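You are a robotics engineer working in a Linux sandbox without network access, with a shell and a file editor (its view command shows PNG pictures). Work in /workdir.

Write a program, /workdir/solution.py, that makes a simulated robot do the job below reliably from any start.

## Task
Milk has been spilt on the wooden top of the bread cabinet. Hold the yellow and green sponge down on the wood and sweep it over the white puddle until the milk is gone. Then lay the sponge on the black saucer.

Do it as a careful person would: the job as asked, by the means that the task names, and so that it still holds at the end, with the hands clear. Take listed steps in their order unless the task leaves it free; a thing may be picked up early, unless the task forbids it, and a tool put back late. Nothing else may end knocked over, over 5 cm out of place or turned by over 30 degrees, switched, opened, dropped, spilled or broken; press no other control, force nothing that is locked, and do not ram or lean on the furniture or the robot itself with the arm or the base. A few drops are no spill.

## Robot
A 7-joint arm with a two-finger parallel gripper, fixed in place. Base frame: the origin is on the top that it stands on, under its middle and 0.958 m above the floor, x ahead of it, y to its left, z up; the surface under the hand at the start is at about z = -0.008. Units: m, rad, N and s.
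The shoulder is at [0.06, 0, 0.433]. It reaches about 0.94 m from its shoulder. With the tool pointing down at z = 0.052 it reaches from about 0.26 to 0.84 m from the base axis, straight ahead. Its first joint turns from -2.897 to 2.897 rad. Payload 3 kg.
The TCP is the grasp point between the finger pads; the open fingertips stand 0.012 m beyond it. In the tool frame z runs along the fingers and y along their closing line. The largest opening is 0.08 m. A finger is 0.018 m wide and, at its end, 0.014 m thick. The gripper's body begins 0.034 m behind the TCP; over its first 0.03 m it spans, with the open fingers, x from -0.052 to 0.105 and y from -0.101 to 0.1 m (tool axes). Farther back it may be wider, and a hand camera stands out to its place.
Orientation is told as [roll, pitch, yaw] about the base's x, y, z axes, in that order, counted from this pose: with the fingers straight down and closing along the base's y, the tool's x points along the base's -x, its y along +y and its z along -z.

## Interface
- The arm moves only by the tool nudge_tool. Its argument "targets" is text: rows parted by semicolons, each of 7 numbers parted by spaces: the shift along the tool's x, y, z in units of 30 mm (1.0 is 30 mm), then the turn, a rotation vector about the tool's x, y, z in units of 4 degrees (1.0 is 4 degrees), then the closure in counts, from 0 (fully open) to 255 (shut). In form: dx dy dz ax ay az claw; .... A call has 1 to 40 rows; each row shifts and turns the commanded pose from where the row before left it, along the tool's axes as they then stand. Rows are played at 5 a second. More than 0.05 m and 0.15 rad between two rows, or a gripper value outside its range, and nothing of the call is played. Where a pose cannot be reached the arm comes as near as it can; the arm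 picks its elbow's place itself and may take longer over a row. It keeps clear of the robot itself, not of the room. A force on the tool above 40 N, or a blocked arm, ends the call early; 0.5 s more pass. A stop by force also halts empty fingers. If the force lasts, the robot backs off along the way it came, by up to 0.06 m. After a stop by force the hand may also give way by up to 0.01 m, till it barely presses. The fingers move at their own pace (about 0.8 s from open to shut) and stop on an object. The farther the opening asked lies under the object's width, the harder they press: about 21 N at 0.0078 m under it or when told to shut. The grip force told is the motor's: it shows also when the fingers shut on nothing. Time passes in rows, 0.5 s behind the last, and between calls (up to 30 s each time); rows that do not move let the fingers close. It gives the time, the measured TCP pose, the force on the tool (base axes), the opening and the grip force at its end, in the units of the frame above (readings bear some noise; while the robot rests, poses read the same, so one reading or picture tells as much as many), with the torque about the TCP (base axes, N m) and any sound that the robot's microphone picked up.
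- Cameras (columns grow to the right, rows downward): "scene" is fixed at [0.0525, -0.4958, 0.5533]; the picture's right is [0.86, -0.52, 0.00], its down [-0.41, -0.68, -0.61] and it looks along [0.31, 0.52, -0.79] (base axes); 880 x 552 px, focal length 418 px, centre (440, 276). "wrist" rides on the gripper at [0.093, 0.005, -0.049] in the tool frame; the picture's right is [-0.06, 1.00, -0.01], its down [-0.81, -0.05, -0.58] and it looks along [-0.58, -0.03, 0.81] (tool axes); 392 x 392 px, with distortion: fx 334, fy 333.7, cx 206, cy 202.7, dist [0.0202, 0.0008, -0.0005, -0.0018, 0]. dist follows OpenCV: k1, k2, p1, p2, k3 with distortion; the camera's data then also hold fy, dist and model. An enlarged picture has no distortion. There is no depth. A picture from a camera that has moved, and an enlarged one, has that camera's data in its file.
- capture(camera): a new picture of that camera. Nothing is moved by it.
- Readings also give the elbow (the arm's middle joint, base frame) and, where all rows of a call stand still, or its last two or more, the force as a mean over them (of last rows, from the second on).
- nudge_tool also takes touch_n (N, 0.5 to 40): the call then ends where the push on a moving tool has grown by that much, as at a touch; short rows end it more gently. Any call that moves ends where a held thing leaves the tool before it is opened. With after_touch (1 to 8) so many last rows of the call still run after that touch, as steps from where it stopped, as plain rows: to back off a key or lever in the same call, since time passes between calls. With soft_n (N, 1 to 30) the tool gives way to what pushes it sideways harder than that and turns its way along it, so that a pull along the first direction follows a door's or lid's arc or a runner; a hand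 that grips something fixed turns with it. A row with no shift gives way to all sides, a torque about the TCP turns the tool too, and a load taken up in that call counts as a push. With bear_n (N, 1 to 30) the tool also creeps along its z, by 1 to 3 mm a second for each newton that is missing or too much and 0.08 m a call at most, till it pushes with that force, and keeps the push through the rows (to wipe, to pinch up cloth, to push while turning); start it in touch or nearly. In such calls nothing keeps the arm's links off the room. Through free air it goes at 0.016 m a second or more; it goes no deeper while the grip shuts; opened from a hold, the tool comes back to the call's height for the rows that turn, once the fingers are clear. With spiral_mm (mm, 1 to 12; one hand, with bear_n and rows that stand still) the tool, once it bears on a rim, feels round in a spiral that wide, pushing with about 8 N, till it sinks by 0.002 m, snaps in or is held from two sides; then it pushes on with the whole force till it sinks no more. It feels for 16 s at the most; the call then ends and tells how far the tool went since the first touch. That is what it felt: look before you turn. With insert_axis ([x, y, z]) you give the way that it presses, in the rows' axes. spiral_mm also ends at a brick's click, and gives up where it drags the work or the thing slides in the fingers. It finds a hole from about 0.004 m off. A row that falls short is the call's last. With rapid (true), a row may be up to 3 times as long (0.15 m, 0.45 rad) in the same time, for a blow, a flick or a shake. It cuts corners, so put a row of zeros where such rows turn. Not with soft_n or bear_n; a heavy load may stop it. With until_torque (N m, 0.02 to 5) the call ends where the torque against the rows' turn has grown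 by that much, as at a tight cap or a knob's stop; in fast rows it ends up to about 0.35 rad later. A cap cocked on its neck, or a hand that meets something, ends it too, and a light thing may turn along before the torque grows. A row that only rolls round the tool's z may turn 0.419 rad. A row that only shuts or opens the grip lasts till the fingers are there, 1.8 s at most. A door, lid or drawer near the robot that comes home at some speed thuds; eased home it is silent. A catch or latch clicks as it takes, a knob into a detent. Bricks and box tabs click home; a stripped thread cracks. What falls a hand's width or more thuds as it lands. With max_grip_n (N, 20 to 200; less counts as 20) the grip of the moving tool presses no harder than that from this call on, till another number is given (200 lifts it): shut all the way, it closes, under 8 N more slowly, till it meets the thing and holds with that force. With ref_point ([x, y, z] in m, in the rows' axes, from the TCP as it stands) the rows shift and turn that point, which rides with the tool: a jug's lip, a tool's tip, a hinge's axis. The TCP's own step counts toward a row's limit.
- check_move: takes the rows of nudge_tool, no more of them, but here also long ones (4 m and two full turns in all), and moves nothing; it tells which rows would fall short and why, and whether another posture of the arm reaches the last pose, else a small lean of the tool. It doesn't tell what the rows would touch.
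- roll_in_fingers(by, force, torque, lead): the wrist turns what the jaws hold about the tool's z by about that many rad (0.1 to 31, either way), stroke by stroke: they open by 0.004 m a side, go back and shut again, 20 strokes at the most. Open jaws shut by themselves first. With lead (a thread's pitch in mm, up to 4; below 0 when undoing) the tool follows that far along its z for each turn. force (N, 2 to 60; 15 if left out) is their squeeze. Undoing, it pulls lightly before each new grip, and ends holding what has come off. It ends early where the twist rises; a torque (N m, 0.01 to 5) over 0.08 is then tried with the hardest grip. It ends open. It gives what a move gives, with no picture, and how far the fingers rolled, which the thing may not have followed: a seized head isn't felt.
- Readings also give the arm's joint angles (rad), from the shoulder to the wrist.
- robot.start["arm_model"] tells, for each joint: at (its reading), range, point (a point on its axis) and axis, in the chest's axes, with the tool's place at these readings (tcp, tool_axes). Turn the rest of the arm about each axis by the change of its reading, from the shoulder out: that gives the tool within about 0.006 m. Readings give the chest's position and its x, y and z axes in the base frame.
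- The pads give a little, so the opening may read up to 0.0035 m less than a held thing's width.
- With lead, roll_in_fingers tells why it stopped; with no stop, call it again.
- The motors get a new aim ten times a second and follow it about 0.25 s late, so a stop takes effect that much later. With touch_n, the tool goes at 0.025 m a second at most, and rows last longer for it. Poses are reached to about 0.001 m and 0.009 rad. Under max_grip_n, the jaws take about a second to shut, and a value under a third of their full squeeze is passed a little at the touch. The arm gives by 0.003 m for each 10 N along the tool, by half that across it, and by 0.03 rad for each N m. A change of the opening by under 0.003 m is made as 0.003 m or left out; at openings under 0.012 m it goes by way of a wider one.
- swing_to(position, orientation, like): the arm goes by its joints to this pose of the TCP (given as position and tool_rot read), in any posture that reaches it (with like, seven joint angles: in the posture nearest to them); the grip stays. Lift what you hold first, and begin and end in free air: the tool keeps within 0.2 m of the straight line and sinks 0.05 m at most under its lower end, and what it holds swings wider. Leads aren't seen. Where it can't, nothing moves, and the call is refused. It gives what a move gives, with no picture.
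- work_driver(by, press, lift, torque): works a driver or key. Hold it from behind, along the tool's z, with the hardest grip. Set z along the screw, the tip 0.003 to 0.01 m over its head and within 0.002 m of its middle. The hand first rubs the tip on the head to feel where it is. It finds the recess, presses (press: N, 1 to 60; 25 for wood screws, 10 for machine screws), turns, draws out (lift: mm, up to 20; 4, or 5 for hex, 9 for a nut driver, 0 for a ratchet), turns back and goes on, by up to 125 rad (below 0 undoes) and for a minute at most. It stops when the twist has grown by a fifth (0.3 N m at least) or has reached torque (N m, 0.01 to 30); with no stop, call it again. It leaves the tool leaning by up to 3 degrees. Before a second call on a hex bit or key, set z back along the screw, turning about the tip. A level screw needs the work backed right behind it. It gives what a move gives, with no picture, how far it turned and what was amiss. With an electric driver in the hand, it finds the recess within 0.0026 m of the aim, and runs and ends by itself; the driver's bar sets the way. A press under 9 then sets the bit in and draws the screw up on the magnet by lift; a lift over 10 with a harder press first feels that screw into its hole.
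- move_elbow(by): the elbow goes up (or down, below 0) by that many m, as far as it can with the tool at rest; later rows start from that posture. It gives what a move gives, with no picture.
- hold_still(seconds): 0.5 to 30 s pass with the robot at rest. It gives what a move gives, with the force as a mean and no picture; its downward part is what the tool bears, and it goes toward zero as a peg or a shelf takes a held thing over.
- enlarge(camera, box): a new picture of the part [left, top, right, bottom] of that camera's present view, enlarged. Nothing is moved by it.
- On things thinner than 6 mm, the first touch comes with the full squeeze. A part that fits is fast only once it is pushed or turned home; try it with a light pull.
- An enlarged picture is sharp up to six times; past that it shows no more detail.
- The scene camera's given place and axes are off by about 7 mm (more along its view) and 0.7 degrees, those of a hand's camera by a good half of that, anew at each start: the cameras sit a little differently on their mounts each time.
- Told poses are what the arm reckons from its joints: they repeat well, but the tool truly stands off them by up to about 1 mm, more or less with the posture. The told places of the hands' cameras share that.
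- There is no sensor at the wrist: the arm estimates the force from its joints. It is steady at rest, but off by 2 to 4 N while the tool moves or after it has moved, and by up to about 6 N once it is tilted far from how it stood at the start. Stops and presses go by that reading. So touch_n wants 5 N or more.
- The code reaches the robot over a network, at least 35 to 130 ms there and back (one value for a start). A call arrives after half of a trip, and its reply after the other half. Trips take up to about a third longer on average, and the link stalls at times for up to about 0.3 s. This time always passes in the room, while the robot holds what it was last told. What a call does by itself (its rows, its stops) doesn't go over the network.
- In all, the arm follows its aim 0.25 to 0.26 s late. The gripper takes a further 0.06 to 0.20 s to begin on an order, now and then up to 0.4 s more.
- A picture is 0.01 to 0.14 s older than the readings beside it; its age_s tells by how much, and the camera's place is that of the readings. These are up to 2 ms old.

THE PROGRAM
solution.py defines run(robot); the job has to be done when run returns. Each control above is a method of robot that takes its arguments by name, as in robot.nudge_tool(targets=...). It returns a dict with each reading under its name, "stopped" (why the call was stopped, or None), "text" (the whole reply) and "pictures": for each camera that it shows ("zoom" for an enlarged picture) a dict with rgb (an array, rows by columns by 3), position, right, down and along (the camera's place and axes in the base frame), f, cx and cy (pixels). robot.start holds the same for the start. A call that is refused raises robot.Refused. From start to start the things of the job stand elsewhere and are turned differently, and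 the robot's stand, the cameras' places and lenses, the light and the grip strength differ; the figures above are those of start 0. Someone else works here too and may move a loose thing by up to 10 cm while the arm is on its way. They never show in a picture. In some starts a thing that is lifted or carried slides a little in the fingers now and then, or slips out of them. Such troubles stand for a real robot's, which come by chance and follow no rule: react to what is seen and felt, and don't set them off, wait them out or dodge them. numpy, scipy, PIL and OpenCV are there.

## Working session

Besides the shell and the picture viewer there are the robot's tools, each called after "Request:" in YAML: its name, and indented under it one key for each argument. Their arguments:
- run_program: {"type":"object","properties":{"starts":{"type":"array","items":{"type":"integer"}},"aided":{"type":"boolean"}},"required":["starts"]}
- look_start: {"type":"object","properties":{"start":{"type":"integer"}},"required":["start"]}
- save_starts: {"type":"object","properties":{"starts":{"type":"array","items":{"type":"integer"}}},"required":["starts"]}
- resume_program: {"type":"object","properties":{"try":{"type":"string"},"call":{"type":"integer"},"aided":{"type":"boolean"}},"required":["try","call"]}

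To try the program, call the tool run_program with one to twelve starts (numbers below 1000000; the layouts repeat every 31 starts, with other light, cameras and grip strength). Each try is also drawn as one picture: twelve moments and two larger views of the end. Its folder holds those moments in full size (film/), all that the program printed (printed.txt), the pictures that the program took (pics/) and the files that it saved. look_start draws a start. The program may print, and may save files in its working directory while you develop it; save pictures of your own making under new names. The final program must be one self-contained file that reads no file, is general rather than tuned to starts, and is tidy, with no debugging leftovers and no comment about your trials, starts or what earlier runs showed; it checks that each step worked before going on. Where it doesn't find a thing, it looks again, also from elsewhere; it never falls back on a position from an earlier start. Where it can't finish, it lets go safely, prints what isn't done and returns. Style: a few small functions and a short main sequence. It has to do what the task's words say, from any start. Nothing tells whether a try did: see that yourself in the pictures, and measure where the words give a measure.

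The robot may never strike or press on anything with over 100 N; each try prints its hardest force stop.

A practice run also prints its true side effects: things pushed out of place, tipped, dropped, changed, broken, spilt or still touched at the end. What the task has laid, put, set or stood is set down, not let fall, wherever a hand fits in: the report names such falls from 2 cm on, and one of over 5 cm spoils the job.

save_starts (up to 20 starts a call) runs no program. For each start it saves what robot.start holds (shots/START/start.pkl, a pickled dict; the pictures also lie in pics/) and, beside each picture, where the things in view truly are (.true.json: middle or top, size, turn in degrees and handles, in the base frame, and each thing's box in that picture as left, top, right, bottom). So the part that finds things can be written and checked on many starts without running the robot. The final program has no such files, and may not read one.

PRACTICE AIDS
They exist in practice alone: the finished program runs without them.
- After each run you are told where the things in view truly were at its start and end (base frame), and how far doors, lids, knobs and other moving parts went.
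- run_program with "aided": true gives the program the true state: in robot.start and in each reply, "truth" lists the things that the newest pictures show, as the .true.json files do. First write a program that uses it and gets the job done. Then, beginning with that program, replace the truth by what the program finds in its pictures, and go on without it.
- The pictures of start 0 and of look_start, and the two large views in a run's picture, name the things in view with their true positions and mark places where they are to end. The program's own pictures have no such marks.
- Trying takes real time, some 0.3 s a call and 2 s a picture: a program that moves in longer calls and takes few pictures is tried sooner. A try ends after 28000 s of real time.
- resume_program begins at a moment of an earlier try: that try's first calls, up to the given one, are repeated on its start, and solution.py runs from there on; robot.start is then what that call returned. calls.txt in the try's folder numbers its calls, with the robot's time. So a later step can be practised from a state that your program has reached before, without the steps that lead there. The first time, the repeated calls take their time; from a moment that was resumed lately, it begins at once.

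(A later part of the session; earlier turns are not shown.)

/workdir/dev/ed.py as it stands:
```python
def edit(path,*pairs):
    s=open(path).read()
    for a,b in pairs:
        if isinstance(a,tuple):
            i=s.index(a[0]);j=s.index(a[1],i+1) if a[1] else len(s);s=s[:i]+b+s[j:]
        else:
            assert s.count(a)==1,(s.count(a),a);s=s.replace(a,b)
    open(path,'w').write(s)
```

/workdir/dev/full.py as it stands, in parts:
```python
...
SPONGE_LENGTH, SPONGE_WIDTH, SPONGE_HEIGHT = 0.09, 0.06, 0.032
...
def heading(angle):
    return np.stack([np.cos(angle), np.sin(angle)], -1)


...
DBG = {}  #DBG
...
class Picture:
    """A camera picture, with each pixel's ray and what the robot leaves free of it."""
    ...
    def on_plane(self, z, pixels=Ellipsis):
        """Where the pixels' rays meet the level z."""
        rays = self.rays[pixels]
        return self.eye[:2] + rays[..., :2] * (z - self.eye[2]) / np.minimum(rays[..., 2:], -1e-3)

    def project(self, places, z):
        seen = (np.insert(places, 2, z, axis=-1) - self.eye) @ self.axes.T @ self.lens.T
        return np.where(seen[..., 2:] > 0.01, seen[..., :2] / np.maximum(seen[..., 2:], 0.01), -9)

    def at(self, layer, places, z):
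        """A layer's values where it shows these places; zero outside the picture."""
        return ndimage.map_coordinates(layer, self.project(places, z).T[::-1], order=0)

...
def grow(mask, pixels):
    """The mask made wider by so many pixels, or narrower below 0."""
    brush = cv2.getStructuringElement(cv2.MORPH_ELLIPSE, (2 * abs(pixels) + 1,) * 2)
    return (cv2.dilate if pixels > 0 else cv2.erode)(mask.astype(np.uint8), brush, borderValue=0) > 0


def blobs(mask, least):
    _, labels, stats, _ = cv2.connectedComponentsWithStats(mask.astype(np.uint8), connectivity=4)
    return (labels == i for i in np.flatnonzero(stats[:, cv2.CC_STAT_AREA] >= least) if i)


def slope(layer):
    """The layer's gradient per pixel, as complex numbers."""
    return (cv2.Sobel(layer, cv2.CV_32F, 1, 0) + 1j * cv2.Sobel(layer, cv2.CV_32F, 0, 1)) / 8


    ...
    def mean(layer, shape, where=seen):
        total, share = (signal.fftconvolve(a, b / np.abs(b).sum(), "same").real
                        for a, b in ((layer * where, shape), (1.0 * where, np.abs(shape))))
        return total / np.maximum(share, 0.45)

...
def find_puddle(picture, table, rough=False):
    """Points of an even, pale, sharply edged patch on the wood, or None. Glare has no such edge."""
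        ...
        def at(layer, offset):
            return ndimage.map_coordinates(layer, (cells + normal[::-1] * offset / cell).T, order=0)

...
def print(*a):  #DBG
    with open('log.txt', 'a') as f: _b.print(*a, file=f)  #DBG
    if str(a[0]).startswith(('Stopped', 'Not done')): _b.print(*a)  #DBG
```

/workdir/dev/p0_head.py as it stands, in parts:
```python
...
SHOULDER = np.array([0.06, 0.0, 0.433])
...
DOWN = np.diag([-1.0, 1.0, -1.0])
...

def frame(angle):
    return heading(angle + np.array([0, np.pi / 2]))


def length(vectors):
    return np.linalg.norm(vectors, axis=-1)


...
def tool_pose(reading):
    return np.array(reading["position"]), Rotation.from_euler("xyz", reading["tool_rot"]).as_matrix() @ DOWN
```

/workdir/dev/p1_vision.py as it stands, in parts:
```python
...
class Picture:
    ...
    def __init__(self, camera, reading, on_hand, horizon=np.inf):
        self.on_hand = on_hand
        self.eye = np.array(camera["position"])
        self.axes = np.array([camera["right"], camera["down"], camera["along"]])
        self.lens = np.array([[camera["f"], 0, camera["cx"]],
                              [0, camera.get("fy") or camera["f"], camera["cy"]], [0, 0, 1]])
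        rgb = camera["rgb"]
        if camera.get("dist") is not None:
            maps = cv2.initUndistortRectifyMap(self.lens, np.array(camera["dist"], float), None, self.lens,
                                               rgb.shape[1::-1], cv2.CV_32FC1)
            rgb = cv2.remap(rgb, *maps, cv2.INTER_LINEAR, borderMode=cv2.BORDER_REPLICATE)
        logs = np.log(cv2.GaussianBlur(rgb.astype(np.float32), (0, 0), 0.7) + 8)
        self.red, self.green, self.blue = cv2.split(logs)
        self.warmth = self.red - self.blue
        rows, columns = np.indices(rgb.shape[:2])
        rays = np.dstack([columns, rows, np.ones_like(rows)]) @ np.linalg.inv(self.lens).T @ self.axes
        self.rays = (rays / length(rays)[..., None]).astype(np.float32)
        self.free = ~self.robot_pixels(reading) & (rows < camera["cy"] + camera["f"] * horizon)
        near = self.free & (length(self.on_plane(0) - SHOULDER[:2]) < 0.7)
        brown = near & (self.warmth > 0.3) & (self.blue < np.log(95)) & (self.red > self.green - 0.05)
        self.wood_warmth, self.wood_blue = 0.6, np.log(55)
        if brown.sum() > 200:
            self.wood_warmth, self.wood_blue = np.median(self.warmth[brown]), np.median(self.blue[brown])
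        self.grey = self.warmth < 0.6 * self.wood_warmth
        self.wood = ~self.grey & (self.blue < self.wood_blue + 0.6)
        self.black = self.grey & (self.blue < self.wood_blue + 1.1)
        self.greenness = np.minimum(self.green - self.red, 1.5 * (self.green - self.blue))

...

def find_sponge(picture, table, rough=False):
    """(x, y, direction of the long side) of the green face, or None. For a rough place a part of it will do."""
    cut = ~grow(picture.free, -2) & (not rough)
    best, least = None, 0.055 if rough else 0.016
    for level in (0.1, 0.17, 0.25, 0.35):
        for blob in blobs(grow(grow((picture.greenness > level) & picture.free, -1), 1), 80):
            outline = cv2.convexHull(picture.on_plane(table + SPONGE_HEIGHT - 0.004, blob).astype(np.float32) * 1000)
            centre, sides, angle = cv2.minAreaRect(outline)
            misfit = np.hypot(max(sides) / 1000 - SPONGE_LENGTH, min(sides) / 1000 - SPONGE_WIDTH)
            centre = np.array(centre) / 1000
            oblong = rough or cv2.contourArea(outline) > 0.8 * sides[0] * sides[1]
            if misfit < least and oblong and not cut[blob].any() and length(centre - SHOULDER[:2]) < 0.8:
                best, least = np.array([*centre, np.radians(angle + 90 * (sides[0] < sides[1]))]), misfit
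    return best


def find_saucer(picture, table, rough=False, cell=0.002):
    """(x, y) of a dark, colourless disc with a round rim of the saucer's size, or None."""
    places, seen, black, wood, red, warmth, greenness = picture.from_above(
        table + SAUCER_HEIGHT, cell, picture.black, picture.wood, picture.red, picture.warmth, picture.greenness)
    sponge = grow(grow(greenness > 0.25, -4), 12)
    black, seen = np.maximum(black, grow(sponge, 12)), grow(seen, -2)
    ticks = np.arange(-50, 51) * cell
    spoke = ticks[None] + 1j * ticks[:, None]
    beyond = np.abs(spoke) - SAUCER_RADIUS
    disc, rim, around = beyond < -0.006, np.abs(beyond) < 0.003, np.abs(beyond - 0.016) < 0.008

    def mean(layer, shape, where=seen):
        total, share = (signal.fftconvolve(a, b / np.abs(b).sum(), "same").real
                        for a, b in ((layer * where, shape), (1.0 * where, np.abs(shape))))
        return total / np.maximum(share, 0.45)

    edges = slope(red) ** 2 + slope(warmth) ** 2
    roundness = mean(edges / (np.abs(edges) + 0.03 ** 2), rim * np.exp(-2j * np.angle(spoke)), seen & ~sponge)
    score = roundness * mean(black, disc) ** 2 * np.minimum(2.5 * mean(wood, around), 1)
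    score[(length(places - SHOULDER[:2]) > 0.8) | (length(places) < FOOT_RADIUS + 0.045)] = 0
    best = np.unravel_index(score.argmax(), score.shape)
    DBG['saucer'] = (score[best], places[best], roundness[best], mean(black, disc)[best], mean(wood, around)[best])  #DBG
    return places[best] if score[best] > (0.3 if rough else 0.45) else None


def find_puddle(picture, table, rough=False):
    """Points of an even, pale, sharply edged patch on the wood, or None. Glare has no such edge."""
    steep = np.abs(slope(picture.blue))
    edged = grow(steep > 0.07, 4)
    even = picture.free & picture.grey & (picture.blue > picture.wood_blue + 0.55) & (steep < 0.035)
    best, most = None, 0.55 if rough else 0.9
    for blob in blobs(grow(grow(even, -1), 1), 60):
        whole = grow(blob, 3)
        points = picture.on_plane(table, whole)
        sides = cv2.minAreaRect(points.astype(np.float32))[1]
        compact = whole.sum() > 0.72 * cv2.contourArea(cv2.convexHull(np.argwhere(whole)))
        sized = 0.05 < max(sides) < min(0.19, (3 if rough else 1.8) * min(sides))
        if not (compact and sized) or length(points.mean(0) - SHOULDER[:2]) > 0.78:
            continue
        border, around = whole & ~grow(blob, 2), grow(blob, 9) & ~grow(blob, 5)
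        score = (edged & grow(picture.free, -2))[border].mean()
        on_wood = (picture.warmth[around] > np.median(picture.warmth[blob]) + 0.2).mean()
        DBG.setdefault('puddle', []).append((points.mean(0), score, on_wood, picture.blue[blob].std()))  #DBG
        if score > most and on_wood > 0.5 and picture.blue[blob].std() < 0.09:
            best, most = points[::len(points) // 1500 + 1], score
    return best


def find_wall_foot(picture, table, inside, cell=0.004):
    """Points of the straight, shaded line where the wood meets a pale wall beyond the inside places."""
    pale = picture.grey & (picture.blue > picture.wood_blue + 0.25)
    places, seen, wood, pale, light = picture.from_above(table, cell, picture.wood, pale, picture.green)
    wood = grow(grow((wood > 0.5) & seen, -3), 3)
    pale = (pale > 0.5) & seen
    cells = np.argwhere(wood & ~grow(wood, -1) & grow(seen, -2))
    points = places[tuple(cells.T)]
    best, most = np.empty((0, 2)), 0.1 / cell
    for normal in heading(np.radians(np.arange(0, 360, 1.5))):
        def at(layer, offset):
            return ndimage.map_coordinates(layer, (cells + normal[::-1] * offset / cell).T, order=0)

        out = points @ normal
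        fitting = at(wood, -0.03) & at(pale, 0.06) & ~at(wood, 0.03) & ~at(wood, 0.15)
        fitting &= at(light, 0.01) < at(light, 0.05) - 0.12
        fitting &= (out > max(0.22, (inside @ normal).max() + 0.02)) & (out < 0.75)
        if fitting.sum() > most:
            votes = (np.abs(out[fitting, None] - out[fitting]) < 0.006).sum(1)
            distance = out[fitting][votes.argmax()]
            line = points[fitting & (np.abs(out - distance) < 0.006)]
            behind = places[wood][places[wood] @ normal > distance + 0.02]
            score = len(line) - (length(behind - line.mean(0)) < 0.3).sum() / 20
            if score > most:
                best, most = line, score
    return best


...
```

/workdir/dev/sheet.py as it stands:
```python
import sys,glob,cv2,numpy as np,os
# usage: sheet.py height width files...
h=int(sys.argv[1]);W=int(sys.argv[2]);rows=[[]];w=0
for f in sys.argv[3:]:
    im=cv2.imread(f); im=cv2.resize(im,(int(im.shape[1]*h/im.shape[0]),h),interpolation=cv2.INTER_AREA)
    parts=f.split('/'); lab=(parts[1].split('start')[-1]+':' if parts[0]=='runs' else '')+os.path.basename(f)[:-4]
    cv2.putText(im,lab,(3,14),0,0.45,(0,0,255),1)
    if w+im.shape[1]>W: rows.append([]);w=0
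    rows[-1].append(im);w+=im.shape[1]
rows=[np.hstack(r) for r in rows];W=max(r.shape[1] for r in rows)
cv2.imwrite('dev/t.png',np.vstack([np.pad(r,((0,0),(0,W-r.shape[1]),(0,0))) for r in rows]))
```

```bash
cd /workdir && cat > dev/data.py <<'E'
import glob,json,re,cv2,numpy as np,sys,pickle,os
exec(open('dev/p0_head.py').read());DBG={};exec(open('dev/p1_vision.py').read())
np.set_printoptions(precision=3,suppress=True,linewidth=200)
PUD={}
for d in glob.glob('runs/*'):
    if not os.path.exists(d+'/log.txt') or int(d[5:8])<7: continue
    m=re.findall(r'locate puddle \[[^\]]*\] -> \[([^\]]*)\]',open(d+'/log.txt').read())
    if m and d!='runs/011_start39': PUD.setdefault(int(re.findall(r'start(\d+)',d)[0])%31,[]).append(np.array(m[-1].split(),float))
PUD={k:np.median(v,0) for k,v in PUD.items()}
def truth(i):
    t={}
    for f in glob.glob('shots/*/pics/*.true.json'):
        if int(f.split('/')[1])%31==i%31:
            j=json.load(open(f))
            for o in (j if isinstance(j,list) else j['things']):
                t[o['name']]=o
    return t
def shots():
    for i in sorted(int(x) for x in os.listdir('shots')):
        d=pickle.load(open(f'shots/{i}/start.pkl','rb'))
        for cam in('scene','wrist'):
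            yield i,f'shots/{i}/pics/000_{cam}.png',(d['pictures'][cam],d,cam=='wrist'),0.0
def looks(pattern='runs/*'):
    for d in sorted(glob.glob(pattern)):
        if not os.path.exists(d+'/looks.txt'): continue
        L=[json.loads(l) for l in open(d+'/looks.txt')]
        F=[f for f in sorted(glob.glob(d+'/pics/*.json')) if '/000_' not in f]
        for l,f in zip(L,F):
            c=json.load(open(f));c['rgb']=cv2.imread(f[:-4]+'png')[:,:,::-1].copy()
            yield int(re.findall(r'start(\d+)',d)[0]),f[:-4]+'png',(c,l[2],l[0]=='wrist',l[3] if l[0]=='wrist' else np.inf),l[4]
def old():
    for d in sorted(glob.glob('runs/00[78]*')+glob.glob('runs/010*')):
        for f in sorted(glob.glob(d+'/pics/*wrist.json'))[1:4]:
            i=int(d.split('start')[1]);s=pickle.load(open(f'shots/{i}/start.pkl','rb'));c0=s['pictures']['wrist']
            c=json.load(open(f));c['rgb']=cv2.imread(f[:-4]+'png')[:,:,::-1].copy()
            A=lambda c:np.array([c['right'],c['down'],c['along']]).T
            R=A(c)@A(c0).T;tcp,ax=tool_pose(s)
            r=dict(s,position=c['position']+R@(tcp-c0['position']),tool_rot=Rotation.from_matrix(R@ax@DOWN).as_euler('xyz'))
            yield i,f[:-4]+'png',(c,r,True),0.0
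E
python3 -c "
exec(open('dev/data.py').read())
for k in sorted(PUD): print(k,PUD[k],round(length(PUD[k]-SHOULDER[:2]),2))
print(truth(0))"; nproc
```

```text
0 [ 0.118 -0.44 ] 0.44
1 [ 0.122 -0.24 ] 0.25
2 [ 0.243 -0.143] 0.23
3 [0.39  0.323] 0.46
4 [0.499 0.089] 0.45
5 [0.413 0.361] 0.51
6 [ 0.386 -0.305] 0.45
7 [0.484 0.131] 0.44
8 [0.437 0.097] 0.39
9 [ 0.431 -0.256] 0.45
10 [ 0.49  -0.255] 0.5
11 [0.49  0.028] 0.43
12 [ 0.339 -0.268] 0.39
13 [0.474 0.05 ] 0.42
14 [0.446 0.109] 0.4
15 [0.429 0.057] 0.37
16 [ 0.06  -0.498] 0.5
17 [ 0.315 -0.269] 0.37
18 [0.461 0.052] 0.4
19 [ 0.05  -0.537] 0.54
{'sponge': {'name': 'sponge', 'centre': [0.051, -0.249, 0.008], 'corners': [[0.068, -0.301, -0.005], [0.092, -0.214, -0.005], [0.035, -0.198, 0.009], [0.01, -0.284, 0.021]], 'top_z': 0.024, 'box': [367, 199, 428, 251]}, 'saucer': {'name': 'saucer', 'centre': [0.265, -0.03, 0.003], 'size': [0.144, 0.144, 0.021], 'yaw': -98.0, 'tilt': 0, 'foot_top_z': [-0.008, 0.014], 'box': [517, 176, 593, 228]}, 'roll basket': {'name': 'roll basket', 'centre': [0.28, -0.873, 0.027], 'size': [0.26, 0.19, 0.07], 'yaw': -110.0, 'tilt': 0, 'foot_top_z': [-0.008, 0.062], 'box': [247, 543, 270, 552]}}
2
```

```bash
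cd /workdir && cat > dev/tpu.py <<'E'
exec(open('dev/data.py').read())
import time
def cands(picture,table):
    steep = np.abs(slope(picture.blue))
    edged = grow(steep > 0.07, 3) & grow(picture.free, -3)
    pale = picture.free & picture.grey & (length(picture.on_plane(table) - SHOULDER[:2]) < 0.85)
    for level in np.arange(picture.wood_blue + 0.55, 5.6, 0.05):
        shade = np.abs(picture.blue - level) < 0.08
        for blob in blobs(grow(grow(pale & shade, -2), 2), 80):
            points = picture.on_plane(table, blob)
            sides = cv2.minAreaRect(points.astype(np.float32))[1]
            if not 0.045 < max(sides) < min(0.19, 3 * min(sides)): continue
            compact = blob.sum() / cv2.contourArea(cv2.convexHull(np.argwhere(blob)))
            border = grow(blob, 1) & ~blob
            ring = points.mean(0) + np.vstack([(max(sides)/2+g) * heading(np.arange(0, 6.28, 0.1)) for g in (0.015,0.03,0.045)])
            free = picture.at(picture.free, ring, table)
            darker = picture.warmth > np.median(picture.warmth[blob]) + 0.2
            yield [*points.mean(0), max(sides), min(sides), compact, edged[border].mean(), free.mean(), picture.at(darker&picture.free, ring, table).mean(), picture.at(picture.wood&picture.free, ring, table).mean(), picture.at(picture.blue<picture.wood_blue-0.4, ring, table).mean(), np.median(steep[blob]), picture.blue[blob].std(), np.median(picture.warmth[blob])/picture.wood_warmth, level-picture.wood_blue,blob.sum()]
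R=[];t=time.time()
for i,f,a,table in itertools.chain(shots(),old(),looks()):
    if len(a)>3 and (table!=0): continue
    p=Picture(*a)
    px=p.project(PUD[i%31][None],0)[0]
    vis=p.at(p.free,PUD[i%31]+0.045*heading(np.arange(0,6.28,.3)),0).mean()
    R.append((i,f,vis,np.array(list(cands(p,table))).reshape(-1,15),find_puddle(p,0),find_puddle(p,0,True)))
pickle.dump(R,open('/tmp/pu.pkl','wb'));print(len(R),time.time()-t)
E
python3 dev/tpu.py; cat > dev/tpu2.py <<'E'
exec(open('dev/data.py').read())
R=pickle.load(open('/tmp/pu.pkl','rb'))
T=[];Fa=[]
for i,f,vis,c,o1,o2 in R:
    ok=length(c[:,:2]-PUD[i%31])<0.045
    if ok.any(): T.append(c[ok][c[ok,5].argmax()])
    if vis>0.9 and (not ok.any() or c[ok,5].max()<0.85): print('weak',f,c[ok][c[ok,5].argmax()] if ok.any() else None)
    Fa+=[(f,x) for x in c[~ok] if x[5]>0.6]
T=np.array(T);print('x y max min compact edge free darker wood dark steep std warm level n')
for q in(0,2,10,50,90,98,100):print(q,np.percentile(T,q,axis=0))
F=np.array([x for f,x in Fa]);print(len(T),len(F))
for q in(0,2,10,50,90,98,100):print(q,np.percentile(F,q,axis=0))
for f,x in sorted(Fa,key=lambda a:-a[1][5]*a[1][7])[:25]: print(f,x)
E
python3 dev/tpu2.py
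```

```text
335 88.42459487915039
weak shots/33/pics/000_scene.png [   0.245   -0.163    0.177    0.098    0.836    0.235    0.709    0.063    0.       0.       0.013    0.028   -0.368    1.5   1258.   ]
weak shots/95/pics/000_scene.png [  0.232  -0.118   0.121   0.077   0.774   0.621   0.778   0.153   0.      0.      0.01    0.036  -0.373   1.3   830.   ]
weak runs/010_start11/pics/003_wrist.png [   0.489    0.03     0.093    0.07     0.799    0.719    1.       0.762    0.735    0.       0.005    0.028    0.026    0.9   2459.   ]
weak runs/010_start14/pics/003_wrist.png [   0.449    0.118    0.122    0.069    0.715    0.546    1.       0.778    0.704    0.       0.004    0.028   -0.079    1.    2327.   ]
weak runs/011_start35/pics/003_wrist.png [   0.491    0.087    0.083    0.071    0.875    0.647    1.       0.746    0.582    0.       0.006    0.027   -0.243    1.2   2324.   ]
weak runs/011_start36/pics/003_wrist.png [   0.413    0.363    0.101    0.072    0.816    0.714    1.       0.799    0.667    0.       0.004    0.024   -0.182    1.2   3282.   ]
weak runs/011_start36/pics/011_wrist.png [   0.412    0.362    0.093    0.069    0.85     0.709    1.       0.767    0.619    0.       0.005    0.025   -0.184    1.2   2540.   ]
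weak runs/011_start38/pics/003_wrist.png [   0.486    0.129    0.077    0.067    0.843    0.622    1.       0.746    0.672    0.       0.003    0.014   -0.027    1.3   2187.   ]
weak runs/011_start39/pics/003_wrist.png [   0.431    0.117    0.054    0.052    0.845    0.386    1.       0.735    0.672    0.       0.005    0.023    0.05     1.1   1416.   ]
weak runs/011_start42/pics/003_wrist.png [   0.485    0.029    0.081    0.07     0.783    0.745    1.       0.751    0.646    0.       0.007    0.035    0.11     1.05  1859.   ]
x y max min compact edge free darker wood dark steep std warm level n
0 [  0.046  -0.544   0.047   0.019   0.51    0.235   0.397   0.063   0.      0.      0.001   0.01   -0.494   0.8   255.   ]
2 [  0.05   -0.537   0.059   0.036   0.792   0.591   0.514   0.42    0.365   0.      0.002   0.015  -0.429   0.88  436.2  ]
10 [  0.119  -0.438   0.078   0.061   0.929   0.816   0.63    0.598   0.561   0.      0.003   0.017  -0.232   0.95  582.   ]
50 [   0.421    0.045    0.082    0.068    0.95     1.       1.       1.       0.984    0.       0.004    0.02    -0.038    1.15  1838.   ]
90 [   0.49     0.359    0.085    0.07     0.997    1.       1.       1.       1.       0.       0.007    0.025    0.103    1.3   3784.   ]
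98 [   0.502    0.365    0.109    0.072    1.02     1.       1.       1.       1.       0.005    0.009    0.03     0.142    1.42  5674.   ]
100 [   0.52     0.384    0.177    0.098    1.039    1.       1.       1.       1.       0.048    0.013    0.036    0.194    1.6   8548.   ]
181 599
0 [-0.776 -0.822  0.045  0.015  0.569  0.602  0.307  0.     0.     0.     0.001  0.007 -0.907  0.55  81.   ]
2 [-0.684 -0.665  0.045  0.018  0.692  0.604  0.455  0.     0.     0.     0.004  0.012 -0.277  0.55  88.92 ]
10 [ -0.48   -0.43    0.048   0.021   0.819   0.62    0.598   0.      0.011   0.      0.005   0.018  -0.095   0.6   124.   ]
50 [  0.191  -0.117   0.064   0.037   0.989   0.721   1.      0.254   0.243   0.005   0.013   0.035   0.431   0.85  254.   ]
90 [   0.754    0.339    0.129    0.069    1.065    0.936    1.       0.608    0.603    0.132    0.03     0.043    0.528    1.2   1472.2  ]
98 [   0.85     0.499    0.159    0.097    1.118    1.       1.       0.843    0.815    0.381    0.035    0.046    0.563    1.4   3633.64 ]
100 [    0.898     0.745     0.179     0.127     1.156     1.        1.        1.        1.        0.698     0.04      0.052     0.591     1.6   10503.   ]
shots/7/pics/000_scene.png [   0.301    0.042    0.098    0.064    1.009    0.955    1.       1.       1.       0.032    0.017    0.031   -0.383    0.55  1244.   ]
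shots/97/pics/000_scene.png [  0.327   0.019   0.096   0.07    0.988   0.945   1.      1.      0.958   0.      0.018   0.034  -0.279   0.8   925.   ]
shots/38/pics/000_scene.png [  0.314   0.053   0.094   0.061   0.987   0.919   1.      1.      1.      0.005   0.015   0.033  -0.242   0.6   586.   ]
shots/38/pics/000_scene.png [  0.31    0.062   0.099   0.051   0.968   0.818   1.      1.      0.984   0.005   0.014   0.031  -0.243   0.55  425.   ]
shots/38/pics/000_scene.png [  0.318   0.049   0.094   0.057   0.902   0.817   1.      1.      0.995   0.005   0.014   0.032  -0.241   0.65  533.   ]
shots/71/pics/000_scene.png [  0.399  -0.629   0.051   0.021   0.986   0.939   1.      0.815   0.429   0.053   0.018   0.036   0.222   0.7   279.   ]
shots/5/pics/000_scene.png [   0.299    0.164    0.099    0.067    0.95     0.761    1.       1.       1.       0.011    0.017    0.03    -0.39     0.55  1277.   ]
shots/13/pics/000_scene.png [   0.396   -0.064    0.096    0.064    0.939    0.748    1.       1.       0.989    0.032    0.021    0.035   -0.907    0.55  1317.   ]
shots/45/pics/000_scene.png [  0.238   0.415   0.061   0.054   1.055   0.83    1.      0.841   0.714   0.021   0.021   0.044  -0.226   0.6   182.   ]
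shots/46/pics/000_scene.png [  0.085   0.394   0.06    0.021   1.079   1.      0.799   0.698   0.635   0.026   0.032   0.032  -0.073   0.6   123.   ]
shots/97/pics/000_scene.png [  0.324   0.023   0.095   0.069   0.909   0.694   1.      0.995   0.963   0.      0.017   0.028  -0.277   0.85  736.   ]
shots/44/pics/000_scene.png [  0.405  -0.044   0.099   0.065   0.93    0.693   1.      0.995   0.968   0.005   0.016   0.039  -0.329   0.65  743.   ]
shots/45/pics/000_scene.png [  0.216   0.437   0.073   0.058   1.035   0.817   1.      0.841   0.646   0.005   0.02    0.037  -0.229   0.65  219.   ]
shots/15/pics/000_scene.png [  0.049   0.364   0.062   0.054   1.039   0.971   0.741   0.693   0.677   0.016   0.017   0.031  -0.146   0.55  310.   ]
shots/17/pics/000_scene.png [  -0.011   -0.195    0.097    0.066    0.924    0.697    1.       0.963    0.778    0.291    0.018    0.036   -0.239    0.55  1780.   ]
shots/65/pics/000_scene.png [   0.766    0.338    0.133    0.063    0.926    0.942    1.       0.704    0.815    0.339    0.007    0.034    0.568    0.8   1936.   ]
shots/44/pics/000_scene.png [  0.422  -0.047   0.087   0.064   0.951   0.711   1.      0.931   0.899   0.011   0.016   0.036  -0.325   0.7   754.   ]
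shots/45/pics/000_scene.png [  0.246   0.407   0.061   0.046   1.035   0.76    1.      0.815   0.746   0.032   0.021   0.032  -0.222   0.55  161.   ]
shots/45/pics/000_scene.png [  0.216   0.442   0.062   0.061   1.      0.764   1.      0.794   0.577   0.      0.019   0.028  -0.226   0.7   193.   ]
runs/011_start35/pics/003_wrist.png [  0.869  -0.167   0.06    0.03    1.118   0.767   1.      0.783   0.741   0.      0.008   0.028   0.191   1.15  142.   ]
shots/39/pics/000_wrist.png [   0.654    0.12     0.131    0.044    0.939    0.766    0.862    0.767    0.487    0.063    0.007    0.04     0.11     1.15  2351.   ]
shots/11/pics/000_scene.png [  0.044  -0.348   0.078   0.041   0.609   0.897   1.      0.651   0.233   0.      0.027   0.041   0.094   0.85  435.   ]
shots/44/pics/000_scene.png [  0.386  -0.048   0.084   0.048   0.943   0.66    1.      0.884   0.857   0.011   0.017   0.032  -0.314   0.6   417.   ]
runs/011_start36/pics/050_scene.png [   0.783    0.344    0.108    0.063    0.992    0.849    1.       0.683    0.709    0.048    0.007    0.03     0.489    1.1   1357.   ]
runs/011_start35/pics/003_wrist.png [  0.87   -0.168   0.056   0.028   1.127   0.75    1.      0.772   0.725   0.      0.006   0.015   0.185   1.2   124.   ]
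```

```bash
cd /workdir && python3 - <<'E'
import sys;sys.path.insert(0,'dev')
from ed import edit
edit('dev/p1_vision.py',(("def find_puddle","def find_wall_foot"),'''def find_puddle(picture, table, rough=False):
    """Points of an even, white, sharply edged patch with wood all round it, or None. Glare has no such edge."""
    steep = np.abs(slope(picture.blue))
    edged = grow(steep > 0.07, 3) & grow(picture.free, -3)
    places = picture.on_plane(table)
    white = picture.free & (picture.warmth < 0.4 * picture.wood_warmth) & (picture.greenness < 0.12)
    white &= length(places - SHOULDER[:2]) < 0.8
    best, most = None, 0.25 if rough else 0.78
    for level in np.arange(picture.wood_blue + 0.6, 5.6, 0.05):
        for blob in blobs(grow(grow(white & (np.abs(picture.blue - level) < 0.08), -2), 2), 150):
            points = places[grow(blob, 1)]
            narrow, wide = sorted(cv2.minAreaRect(points.astype(np.float32))[1])
            if not 0.05 < wide < min(0.17, (2.5 if rough else 1.8) * narrow) or np.median(steep[blob]) > 0.014:
                continue
            ring = points.mean(0) + circles(wide / 2 + np.array([0.015, 0.03, 0.045]), 60)
            free = picture.at(picture.free, ring, table)
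            wood = picture.at(picture.warmth, ring, table) > np.median(picture.warmth[blob]) + 0.2
            score = edged[grow(blob, 1) & ~blob].mean() * min((wood & free).mean() / max(0.9 * free.mean(), 0.6), 1)
            DBG.setdefault('puddle', []).append([*points.mean(0), score, wide, narrow])  #DBG
            if score > most:
                best, most = points[::len(points) // 1500 + 1], score
    return best


'''))
edit('dev/p0_head.py',("def frame(angle):",'''def circles(radii, count):
    return np.vstack([radius * heading(2 * np.pi * np.arange(count) / count) for radius in radii])


def frame(angle):'''))
E
cat > dev/tpu.py <<'E'
exec(open('dev/data.py').read())
import time
t=time.time();n=0;W=[]
for i,f,a,table in itertools.chain(shots(),old(),looks()):
    if len(a)>3 and (table!=0): continue
    p=Picture(*a);DBG.clear();n+=1
    vis=p.at(p.free,PUD[i%31]+0.045*heading(np.arange(0,6.28,.3)),0).mean()
    r=find_puddle(p,0,True);c=np.array(DBG.get('puddle',[])).reshape(-1,5)
    ok=length(c[:,:2]-PUD[i%31])<0.045
    ts=c[ok,2].max() if ok.any() else 0; fs=c[~ok,2].max() if (~ok).any() else 0
    if ts>0.78: W.append(c[c[:,2].argmax(),3:])
    if (vis>0.9 and ts<0.85) or fs>0.25: print(f,'vis %.2f true %.2f false %.2f'%(vis,ts,fs),c[~ok][c[~ok,2].argmax()] if fs>0.25 else '')
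print(n,time.time()-t,np.percentile(W,[0,2,50,98,100],axis=0))
E
python3 dev/tpu.py
```

```text
shots/2/pics/000_scene.png vis 0.00 true 0.00 false 0.29 [-0.156  0.399  0.285  0.113  0.075]
shots/3/pics/000_scene.png vis 1.00 true 1.00 false 0.30 [ 0.24  -0.408  0.303  0.059  0.026]
shots/5/pics/000_scene.png vis 1.00 true 1.00 false 0.28 [ 0.046 -0.277  0.278  0.071  0.04 ]
shots/6/pics/000_scene.png vis 1.00 true 1.00 false 0.36 [ 0.014 -0.38   0.357  0.07   0.029]
shots/16/pics/000_scene.png vis 1.00 true 1.00 false 0.27 [-0.145 -0.312  0.267  0.135  0.116]
shots/17/pics/000_scene.png vis 1.00 true 1.00 false 0.47 [-0.163 -0.085  0.47   0.09   0.064]
shots/18/pics/000_wrist.png vis 0.14 true 0.00 false 0.25 [ 0.805 -0.231  0.253  0.053  0.031]
shots/31/pics/000_scene.png vis 1.00 true 0.67 false 0.35 [0.021 0.417 0.352 0.104 0.049]
shots/33/pics/000_scene.png vis 1.00 true 0.00 false 0.27 [-0.341  0.138  0.27   0.141  0.059]
shots/38/pics/000_wrist.png vis 0.00 true 0.00 false 0.37 [0.709 0.323 0.372 0.078 0.038]
shots/41/pics/000_wrist.png vis 1.00 true 1.00 false 0.26 [ 0.344 -0.482  0.256  0.073  0.031]
shots/42/pics/000_wrist.png vis 1.00 true 0.79 false 0.14 
shots/44/pics/000_wrist.png vis 0.00 true 0.00 false 0.28 [ 0.627 -0.177  0.285  0.075  0.037]
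shots/50/pics/000_scene.png vis 1.00 true 1.00 false 0.33 [0.093 0.769 0.333 0.072 0.047]
shots/62/pics/000_scene.png vis 1.00 true 0.68 false 0.48 [0.044 0.418 0.478 0.104 0.049]
shots/63/pics/000_scene.png vis 1.00 true 0.81 false 0.26 [ 0.02  -0.213  0.257  0.084  0.056]
shots/64/pics/000_scene.png vis 1.00 true 1.00 false 0.36 [ 0.081 -0.277  0.364  0.142  0.084]
shots/68/pics/000_scene.png vis 1.00 true 1.00 false 0.37 [ 0.028 -0.08   0.367  0.09   0.047]
shots/68/pics/000_wrist.png vis 1.00 true 1.00 false 0.30 [ 0.27  -0.565  0.297  0.054  0.023]
shots/69/pics/000_wrist.png vis 0.00 true 0.00 false 0.27 [ 0.494 -0.152  0.267  0.07   0.035]
shots/70/pics/000_wrist.png vis 0.00 true 0.00 false 0.36 [0.446 0.244 0.355 0.104 0.066]
shots/74/pics/000_scene.png vis 0.81 true 0.95 false 0.28 [ 0.114 -0.33   0.279  0.11   0.065]
shots/75/pics/000_wrist.png vis 1.00 true 0.94 false 0.33 [0.835 0.034 0.329 0.06  0.032]
shots/79/pics/000_wrist.png vis 0.52 true 0.94 false 0.47 [ 0.313 -0.666  0.47   0.066  0.028]
shots/93/pics/000_scene.png vis 0.52 true 0.87 false 0.29 [-0.404  0.249  0.294  0.064  0.044]
shots/94/pics/000_scene.png vis 1.00 true 0.87 false 0.41 [-0.02  -0.09   0.407  0.069  0.032]
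shots/95/pics/000_scene.png vis 1.00 true 0.15 false 0.29 [ 0.361 -0.487  0.289  0.142  0.069]
shots/96/pics/000_scene.png vis 1.00 true 1.00 false 0.36 [ 0.411 -0.078  0.361  0.081  0.041]
shots/97/pics/000_wrist.png vis 0.00 true 0.00 false 0.68 [0.68  0.25  0.676 0.1   0.041]
shots/104/pics/000_wrist.png vis 1.00 true 1.00 false 0.39 [ 0.614 -0.209  0.389  0.116  0.051]
shots/105/pics/000_wrist.png vis 1.00 true 1.00 false 0.25 [ 0.248 -0.575  0.254  0.069  0.04 ]
runs/007_start0/pics/007_wrist.png vis 0.00 true 0.00 false 0.26 [0.167 0.16  0.256 0.16  0.081]
runs/008_start2/pics/012_wrist.png vis 0.00 true 0.00 false 0.57 [-0.227  0.463  0.575  0.116  0.065]
runs/008_start3/pics/006_wrist.png vis 1.00 true 0.76 false 0.02 
runs/010_start11/pics/003_wrist.png vis 1.00 true 0.61 false 0.06 
runs/010_start11/pics/008_wrist.png vis 1.00 true 1.00 false 0.30 [ 0.39  -0.332  0.301  0.087  0.055]
runs/010_start14/pics/003_wrist.png vis 1.00 true 0.48 false 0.00 
runs/010_start7/pics/007_wrist.png vis 0.76 true 0.94 false 0.38 [0.763 0.295 0.375 0.107 0.044]
runs/010_start7/pics/010_wrist.png vis 0.00 true 0.00 false 0.49 [ 0.344 -0.241  0.488  0.087  0.037]
runs/011_start34/pics/023_wrist.png vis 0.00 true 0.00 false 0.32 [ 0.369 -0.028  0.317  0.089  0.045]
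runs/011_start34/pics/027_wrist.png vis 0.00 true 0.00 false 0.27 [ 0.286 -0.109  0.271  0.078  0.054]
runs/011_start34/pics/041_wrist.png vis 1.00 true 0.73 false 0.33 [ 0.633 -0.103  0.334  0.065  0.046]
runs/011_start35/pics/003_wrist.png vis 1.00 true 0.55 false 0.19 
runs/011_start36/pics/003_wrist.png vis 1.00 true 0.63 false 0.05 
runs/011_start36/pics/011_wrist.png vis 1.00 true 0.60 false 0.05 
runs/011_start36/pics/035_wrist.png vis 0.00 true 0.00 false 0.27 [ 0.326 -0.415  0.267  0.065  0.036]
runs/011_start36/pics/038_wrist.png vis 0.00 true 0.00 false 0.31 [ 0.326 -0.421  0.312  0.055  0.03 ]
runs/011_start36/pics/049_wrist.png vis 0.76 true 0.37 false 0.34 [ 0.633 -0.094  0.335  0.109  0.048]
runs/011_start36/pics/053_wrist.png vis 0.00 true 0.00 false 0.34 [ 0.445 -0.316  0.344  0.066  0.028]
runs/011_start36/pics/057_wrist.png vis 1.00 true 1.00 false 0.35 [ 0.549 -0.044  0.349  0.124  0.061]
runs/011_start38/pics/003_wrist.png vis 1.00 true 0.52 false 0.14 
runs/011_start38/pics/006_wrist.png vis 0.48 true 0.89 false 0.26 [0.779 0.288 0.264 0.081 0.042]
runs/011_start39/pics/003_wrist.png vis 1.00 true 0.32 false 0.79 [ 0.764 -0.144  0.789  0.057  0.033]
runs/011_start39/pics/030_wrist.png vis 0.19 true 0.00 false 0.32 [0.023 0.138 0.323 0.082 0.06 ]
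runs/011_start42/pics/003_wrist.png vis 1.00 true 0.63 false 0.25 
335 35.66955280303955 [[0.072 0.038]
 [0.074 0.048]
 [0.085 0.071]
 [0.091 0.076]
 [0.093 0.076]]
```

```bash
cd /workdir && sed -n 70,90p runs/011_start39/log.txt | sed -e 's/q \[[^]]*\]//' | cut -c1-200; F=""; for s in 4 31 32 34 35 36 37 38 40 41 42; do F="$F $(ls runs/011_start$s/pics/*wrist.png | tail -4)"; done; python3 dev/sheet.py 200 1600 $F
```

```text
  t89 9 {} [-0.156  0.681  0.446 -0.57   0.004] F [-1.4, 0.2, -0.3] g 0.036 7.8   []
   wall [-0.015  1.   ] 0.44273469486260997 1
doubtful 1
   route [-0.156  0.681  0.446 -0.57   0.004] [-0.247  0.738  0.053  0.072  0.   ] firm 0.067 0.027 0.027 loose 0.012 True
  t93 17 {} [-0.247  0.74   0.055  0.071 -0.005] F [-0.9, 0.0, 1.2] g 0.036 7.3   []
wipe [-0.247  0.738  0.016  0.072  0.   ] [ 0.007 -0.017]
  t94 2 {} [-0.246  0.74   0.028  0.07  -0.003] F [-1.1, 0.0, 1.4] g 0.036 7.6   []
  t97 9 {'touch_n': 5} [-0.247  0.739  0.004  0.071 -0.002] F [-1.8, -0.9, 2.5] g 0.0358 7.2  stopped in row 9: the force on the tool changed by as much a []
  t100 14 {'bear_n': 5} [-0.245  0.739  0.007  0.07  -0.004] F [-1.6, -1.6, 1.0] g 0.0354 5.9   []
  t102 15 {'bear_n': 5} [-0.198  0.727  0.004  0.029  0.002] F [-2.0, 0.2, 0.2] g 0.0338 0.1  stopped in row 6: the held thing left the tool; the commande []
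  t103 4 {} [-0.199  0.727  0.053  0.03   0.002] F [-0.8, 1.2, 0.9] g 0.0338 0.0   []
dropped [0.7723, -0.1433, 0.0531]
  gap 0.08 0.08 0.0 [-1.3, 0.9, 0.6]
   route [-0.198  0.727  0.054  0.029  0.002] [-0.192  0.681  0.142  0.011  0.   ] firm 0.038 0.038 0.101 loose 0.001 True
  t108 5 {} [-0.193  0.681  0.142  0.008 -0.005] F [-0.7, -0.6, -0.7] g 0.08 0.0   []
   wall [-0.015  1.   ] 0.44273469486260997 1
locate sponge [ 0.772 -0.143] -> None 
   route [-0.193  0.681  0.142  0.008 -0.005] [-0.121  0.475  0.375 -0.058  0.   ] firm 0.102 0.102 0.144 loose 1.000 True
  t110 9 {} [-0.121  0.476  0.376 -0.055 -0.002] F [-1.2, -0.6, 0.5] g 0.08 0.0   []
   wall [-0.015  1.   ] 0.44273469486260997 1
   route [-0.121  0.476  0.376 -0.055 -0.002] [ 0.032  0.305  0.289 -0.201  0.204] firm 0.144 0.052 0.052 loose 1.000 True
```

View /workdir/dev/t.png

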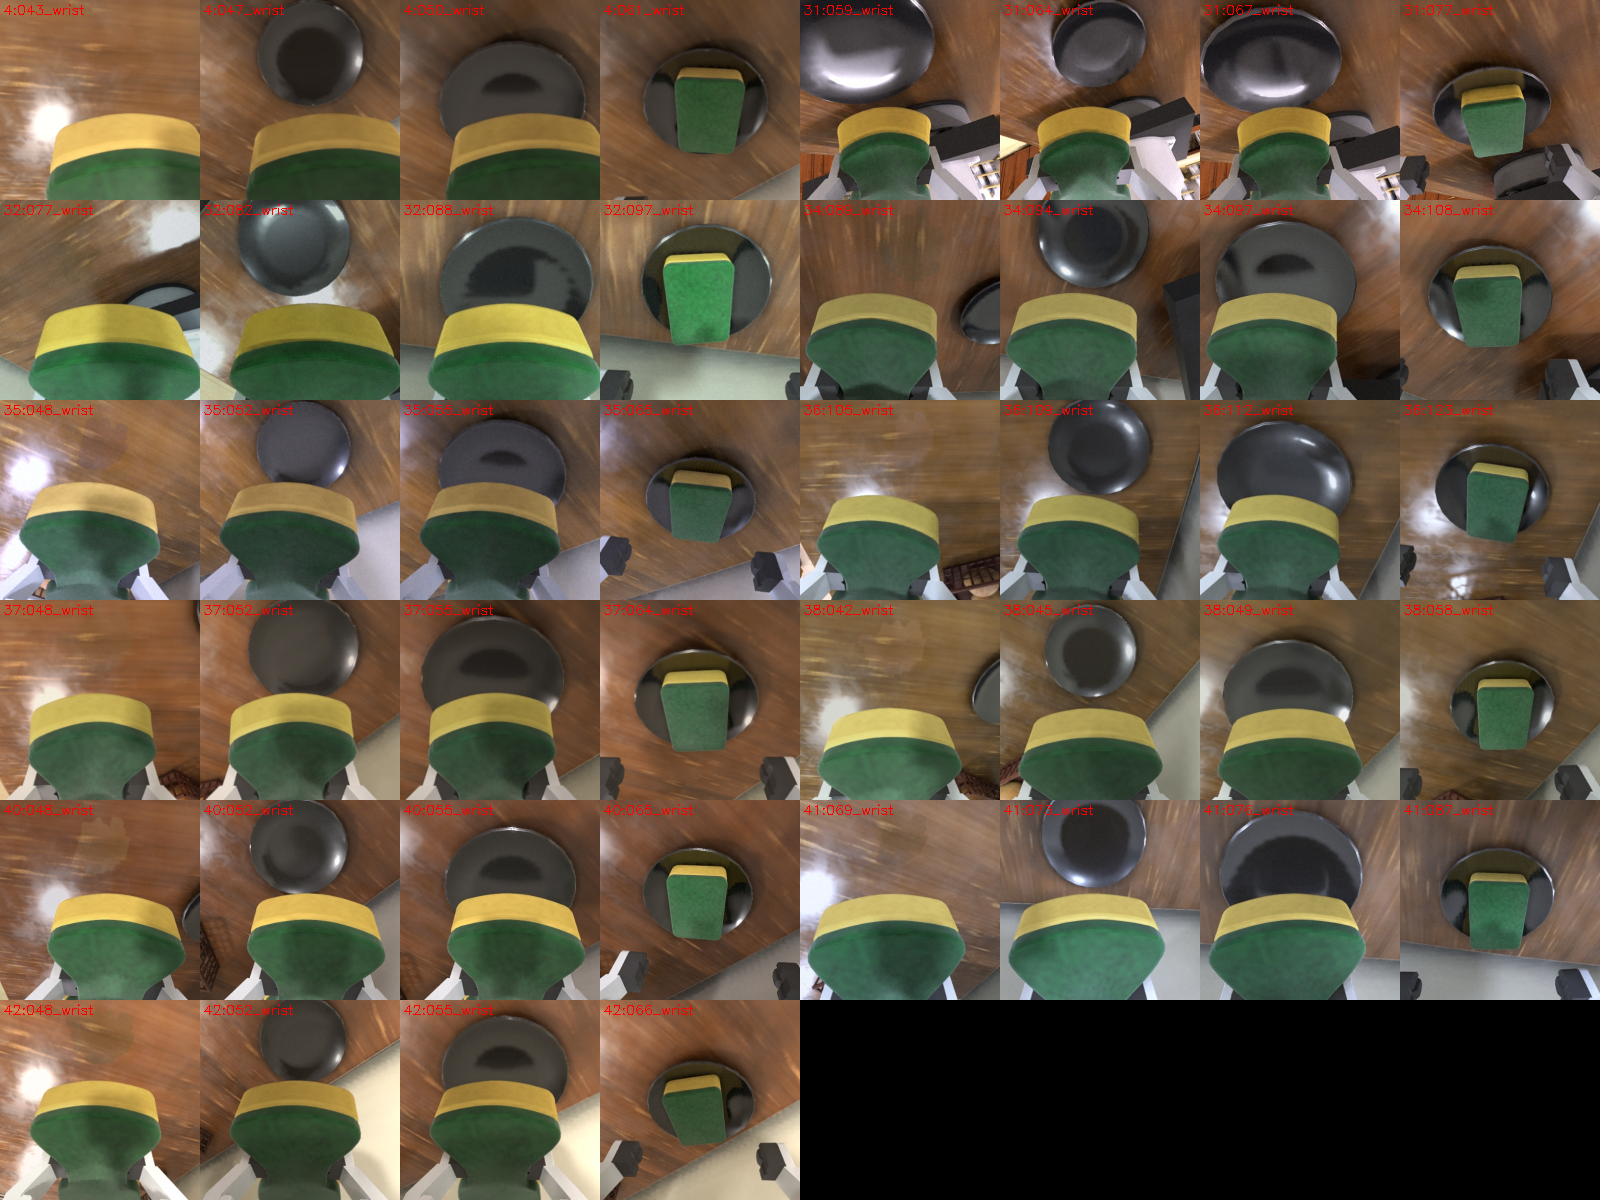

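```bash
cd /workdir && python3 - <<'E'
import sys;sys.path.insert(0,'dev')
from ed import edit
edit('dev/p1_vision.py',
("if not 0.05 < wide < min(0.17, (2.5 if rough else 1.8) * narrow)","if not 0.06 < wide < min(0.16, (2.1 if rough else 1.6) * narrow)"),
("""        self.wood_warmth, self.wood_blue = 0.6, np.log(55)
        if brown.sum() > 200:
            self.wood_warmth, self.wood_blue = np.median(self.warmth[brown]), np.median(self.blue[brown])
""","""        lime = 2 * self.green - self.red - self.blue
        self.wood_warmth, self.wood_blue, wood_lime = 0.6, np.log(55), 0.0
        if brown.sum() > 200:
            self.wood_warmth, self.wood_blue, wood_lime = np.median(np.dstack([self.warmth, self.blue, lime])[brown], 0)
        self.lime = lime - wood_lime
"""),
(("def find_sponge","def find_saucer"),'''def footprints(picture, masks, bottom, top, rough):
    """Rectangles (x, y, direction, long side, short side) of blocks between two levels that look like the masks."""
    cut = ~grow(picture.free, -2) & (not rough)
    for blob in (blob for mask in masks for blob in blobs(grow(grow(mask & picture.free, -1), 1), 80)):
        points = picture.on_plane(top, blob)
        points = points[picture.at(blob, points, bottom)]
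        if len(points) < 40 or cut[blob].any() or length(points.mean(0) - SHOULDER[:2]) > 0.8:
            continue
        outline = cv2.convexHull(points.astype(np.float32) * 1000)
        centre, sides, angle = cv2.minAreaRect(outline)
        if rough or cv2.contourArea(outline) > 0.8 * sides[0] * sides[1]:
            direction = np.radians(angle + 90 * (sides[0] < sides[1]))
            yield centre[0] / 1000, centre[1] / 1000, direction, max(sides) / 1000, min(sides) / 1000


def find_sponge(picture, table, rough=False):
    """(x, y, direction of the long side, height) of the sponge, or None. For a rough place a part of it will do.

    Its green face is the surest sign. Failing that, the yellow and green outline is fitted flat and on its side.
    """
    greens = [picture.greenness > level for level in (0.1, 0.17, 0.25, 0.35)]
    wholes = [picture.lime > level for level in (0.2, 0.3)]
    best, least = None, 0.055 if rough else 0.016
    for masks, bottom, top, width, doubt in ((greens, SPONGE_HEIGHT - 0.004, SPONGE_HEIGHT - 0.004, SPONGE_WIDTH, 0),
                                             (wholes, 0.002, SPONGE_HEIGHT - 0.002, SPONGE_WIDTH, 0.005),
                                             (wholes, 0.002, SPONGE_WIDTH - 0.002, SPONGE_HEIGHT, 0.005)):
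        for *place, long, short in footprints(picture, masks, table + bottom, table + top, rough):
            misfit = np.hypot(long - SPONGE_LENGTH, short - width) + doubt
            DBG.setdefault('sponge', []).append([top, *place, long, short, misfit])  #DBG
            if misfit < least:
                best, least = np.array([*place, top]), misfit
    return best


'''))
E
cat > dev/ts.py <<'E'
exec(open('dev/data.py').read())
TR={k:truth(k) for k in range(20)}
n=0;S=[]
for i,f,a,table in itertools.chain(shots(),looks()):
    if len(a)>3 and (table!=0): continue
    p=Picture(*a);DBG.clear();n+=1
    t=np.array(TR[i%31]['sponge']['centre'])
    r=find_sponge(p,0);c=np.array(DBG.get('sponge',[])).reshape(-1,7)
    vis=p.at(p.free,t[:2]+circles([0.05],20),0.03).mean()
    ok=length(c[:,1:3]-t[:2])<0.06
    m=[c[ok&(np.abs(c[:,0]-h)<1e-4),6].min(initial=1) for h in(0.028,0.03,0.058)]
    ro=find_sponge(p,0,True)
    if r is not None and 'wrist' in f: S.append(m)
    if (r is not None and (r[3]>0.029 or length(r[:2]-t[:2])>0.04)) or (ro is not None and length(ro[:2]-t[:2])>0.05) or (ro is None and vis>0.9): print(f,'%.1f'%vis,t[:2],r,ro,np.array(m))
print(np.percentile(S,[0,10,50,80,90,100],axis=0))
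E
python3 dev/ts.py
```

```text
shots/40/pics/000_scene.png 0.1 [ 0.224 -0.213] None [-0.331  0.197  1.366  0.03 ] [1. 1. 1.]
shots/40/pics/000_wrist.png 0.1 [ 0.224 -0.213] None [ 0.294 -0.487  2.449  0.058] [1. 1. 1.]
shots/80/pics/000_scene.png 1.0 [0.206 0.223] [0.197 0.183 0.602 0.028] [0.197 0.183 0.602 0.028] [0.001 0.014 1.   ]
runs/011_start36/pics/004_scene.png 0.2 [0.299 0.112] None [-0.037  0.221  2.773  0.03 ] [1. 1. 1.]
runs/011_start36/pics/033_wrist.png 0.2 [0.299 0.112] None [ 0.288 -0.557  1.783  0.058] [1. 1. 1.]
runs/011_start36/pics/034_wrist.png 0.2 [0.299 0.112] None [ 0.29  -0.594  1.805  0.03 ] [1. 1. 1.]
[[0.    0.007 0.02 ]
 [0.002 0.008 0.024]
 [0.005 0.013 0.043]
 [0.01  0.019 0.055]
 [0.013 0.021 0.061]
 [0.015 1.    1.   ]]
```

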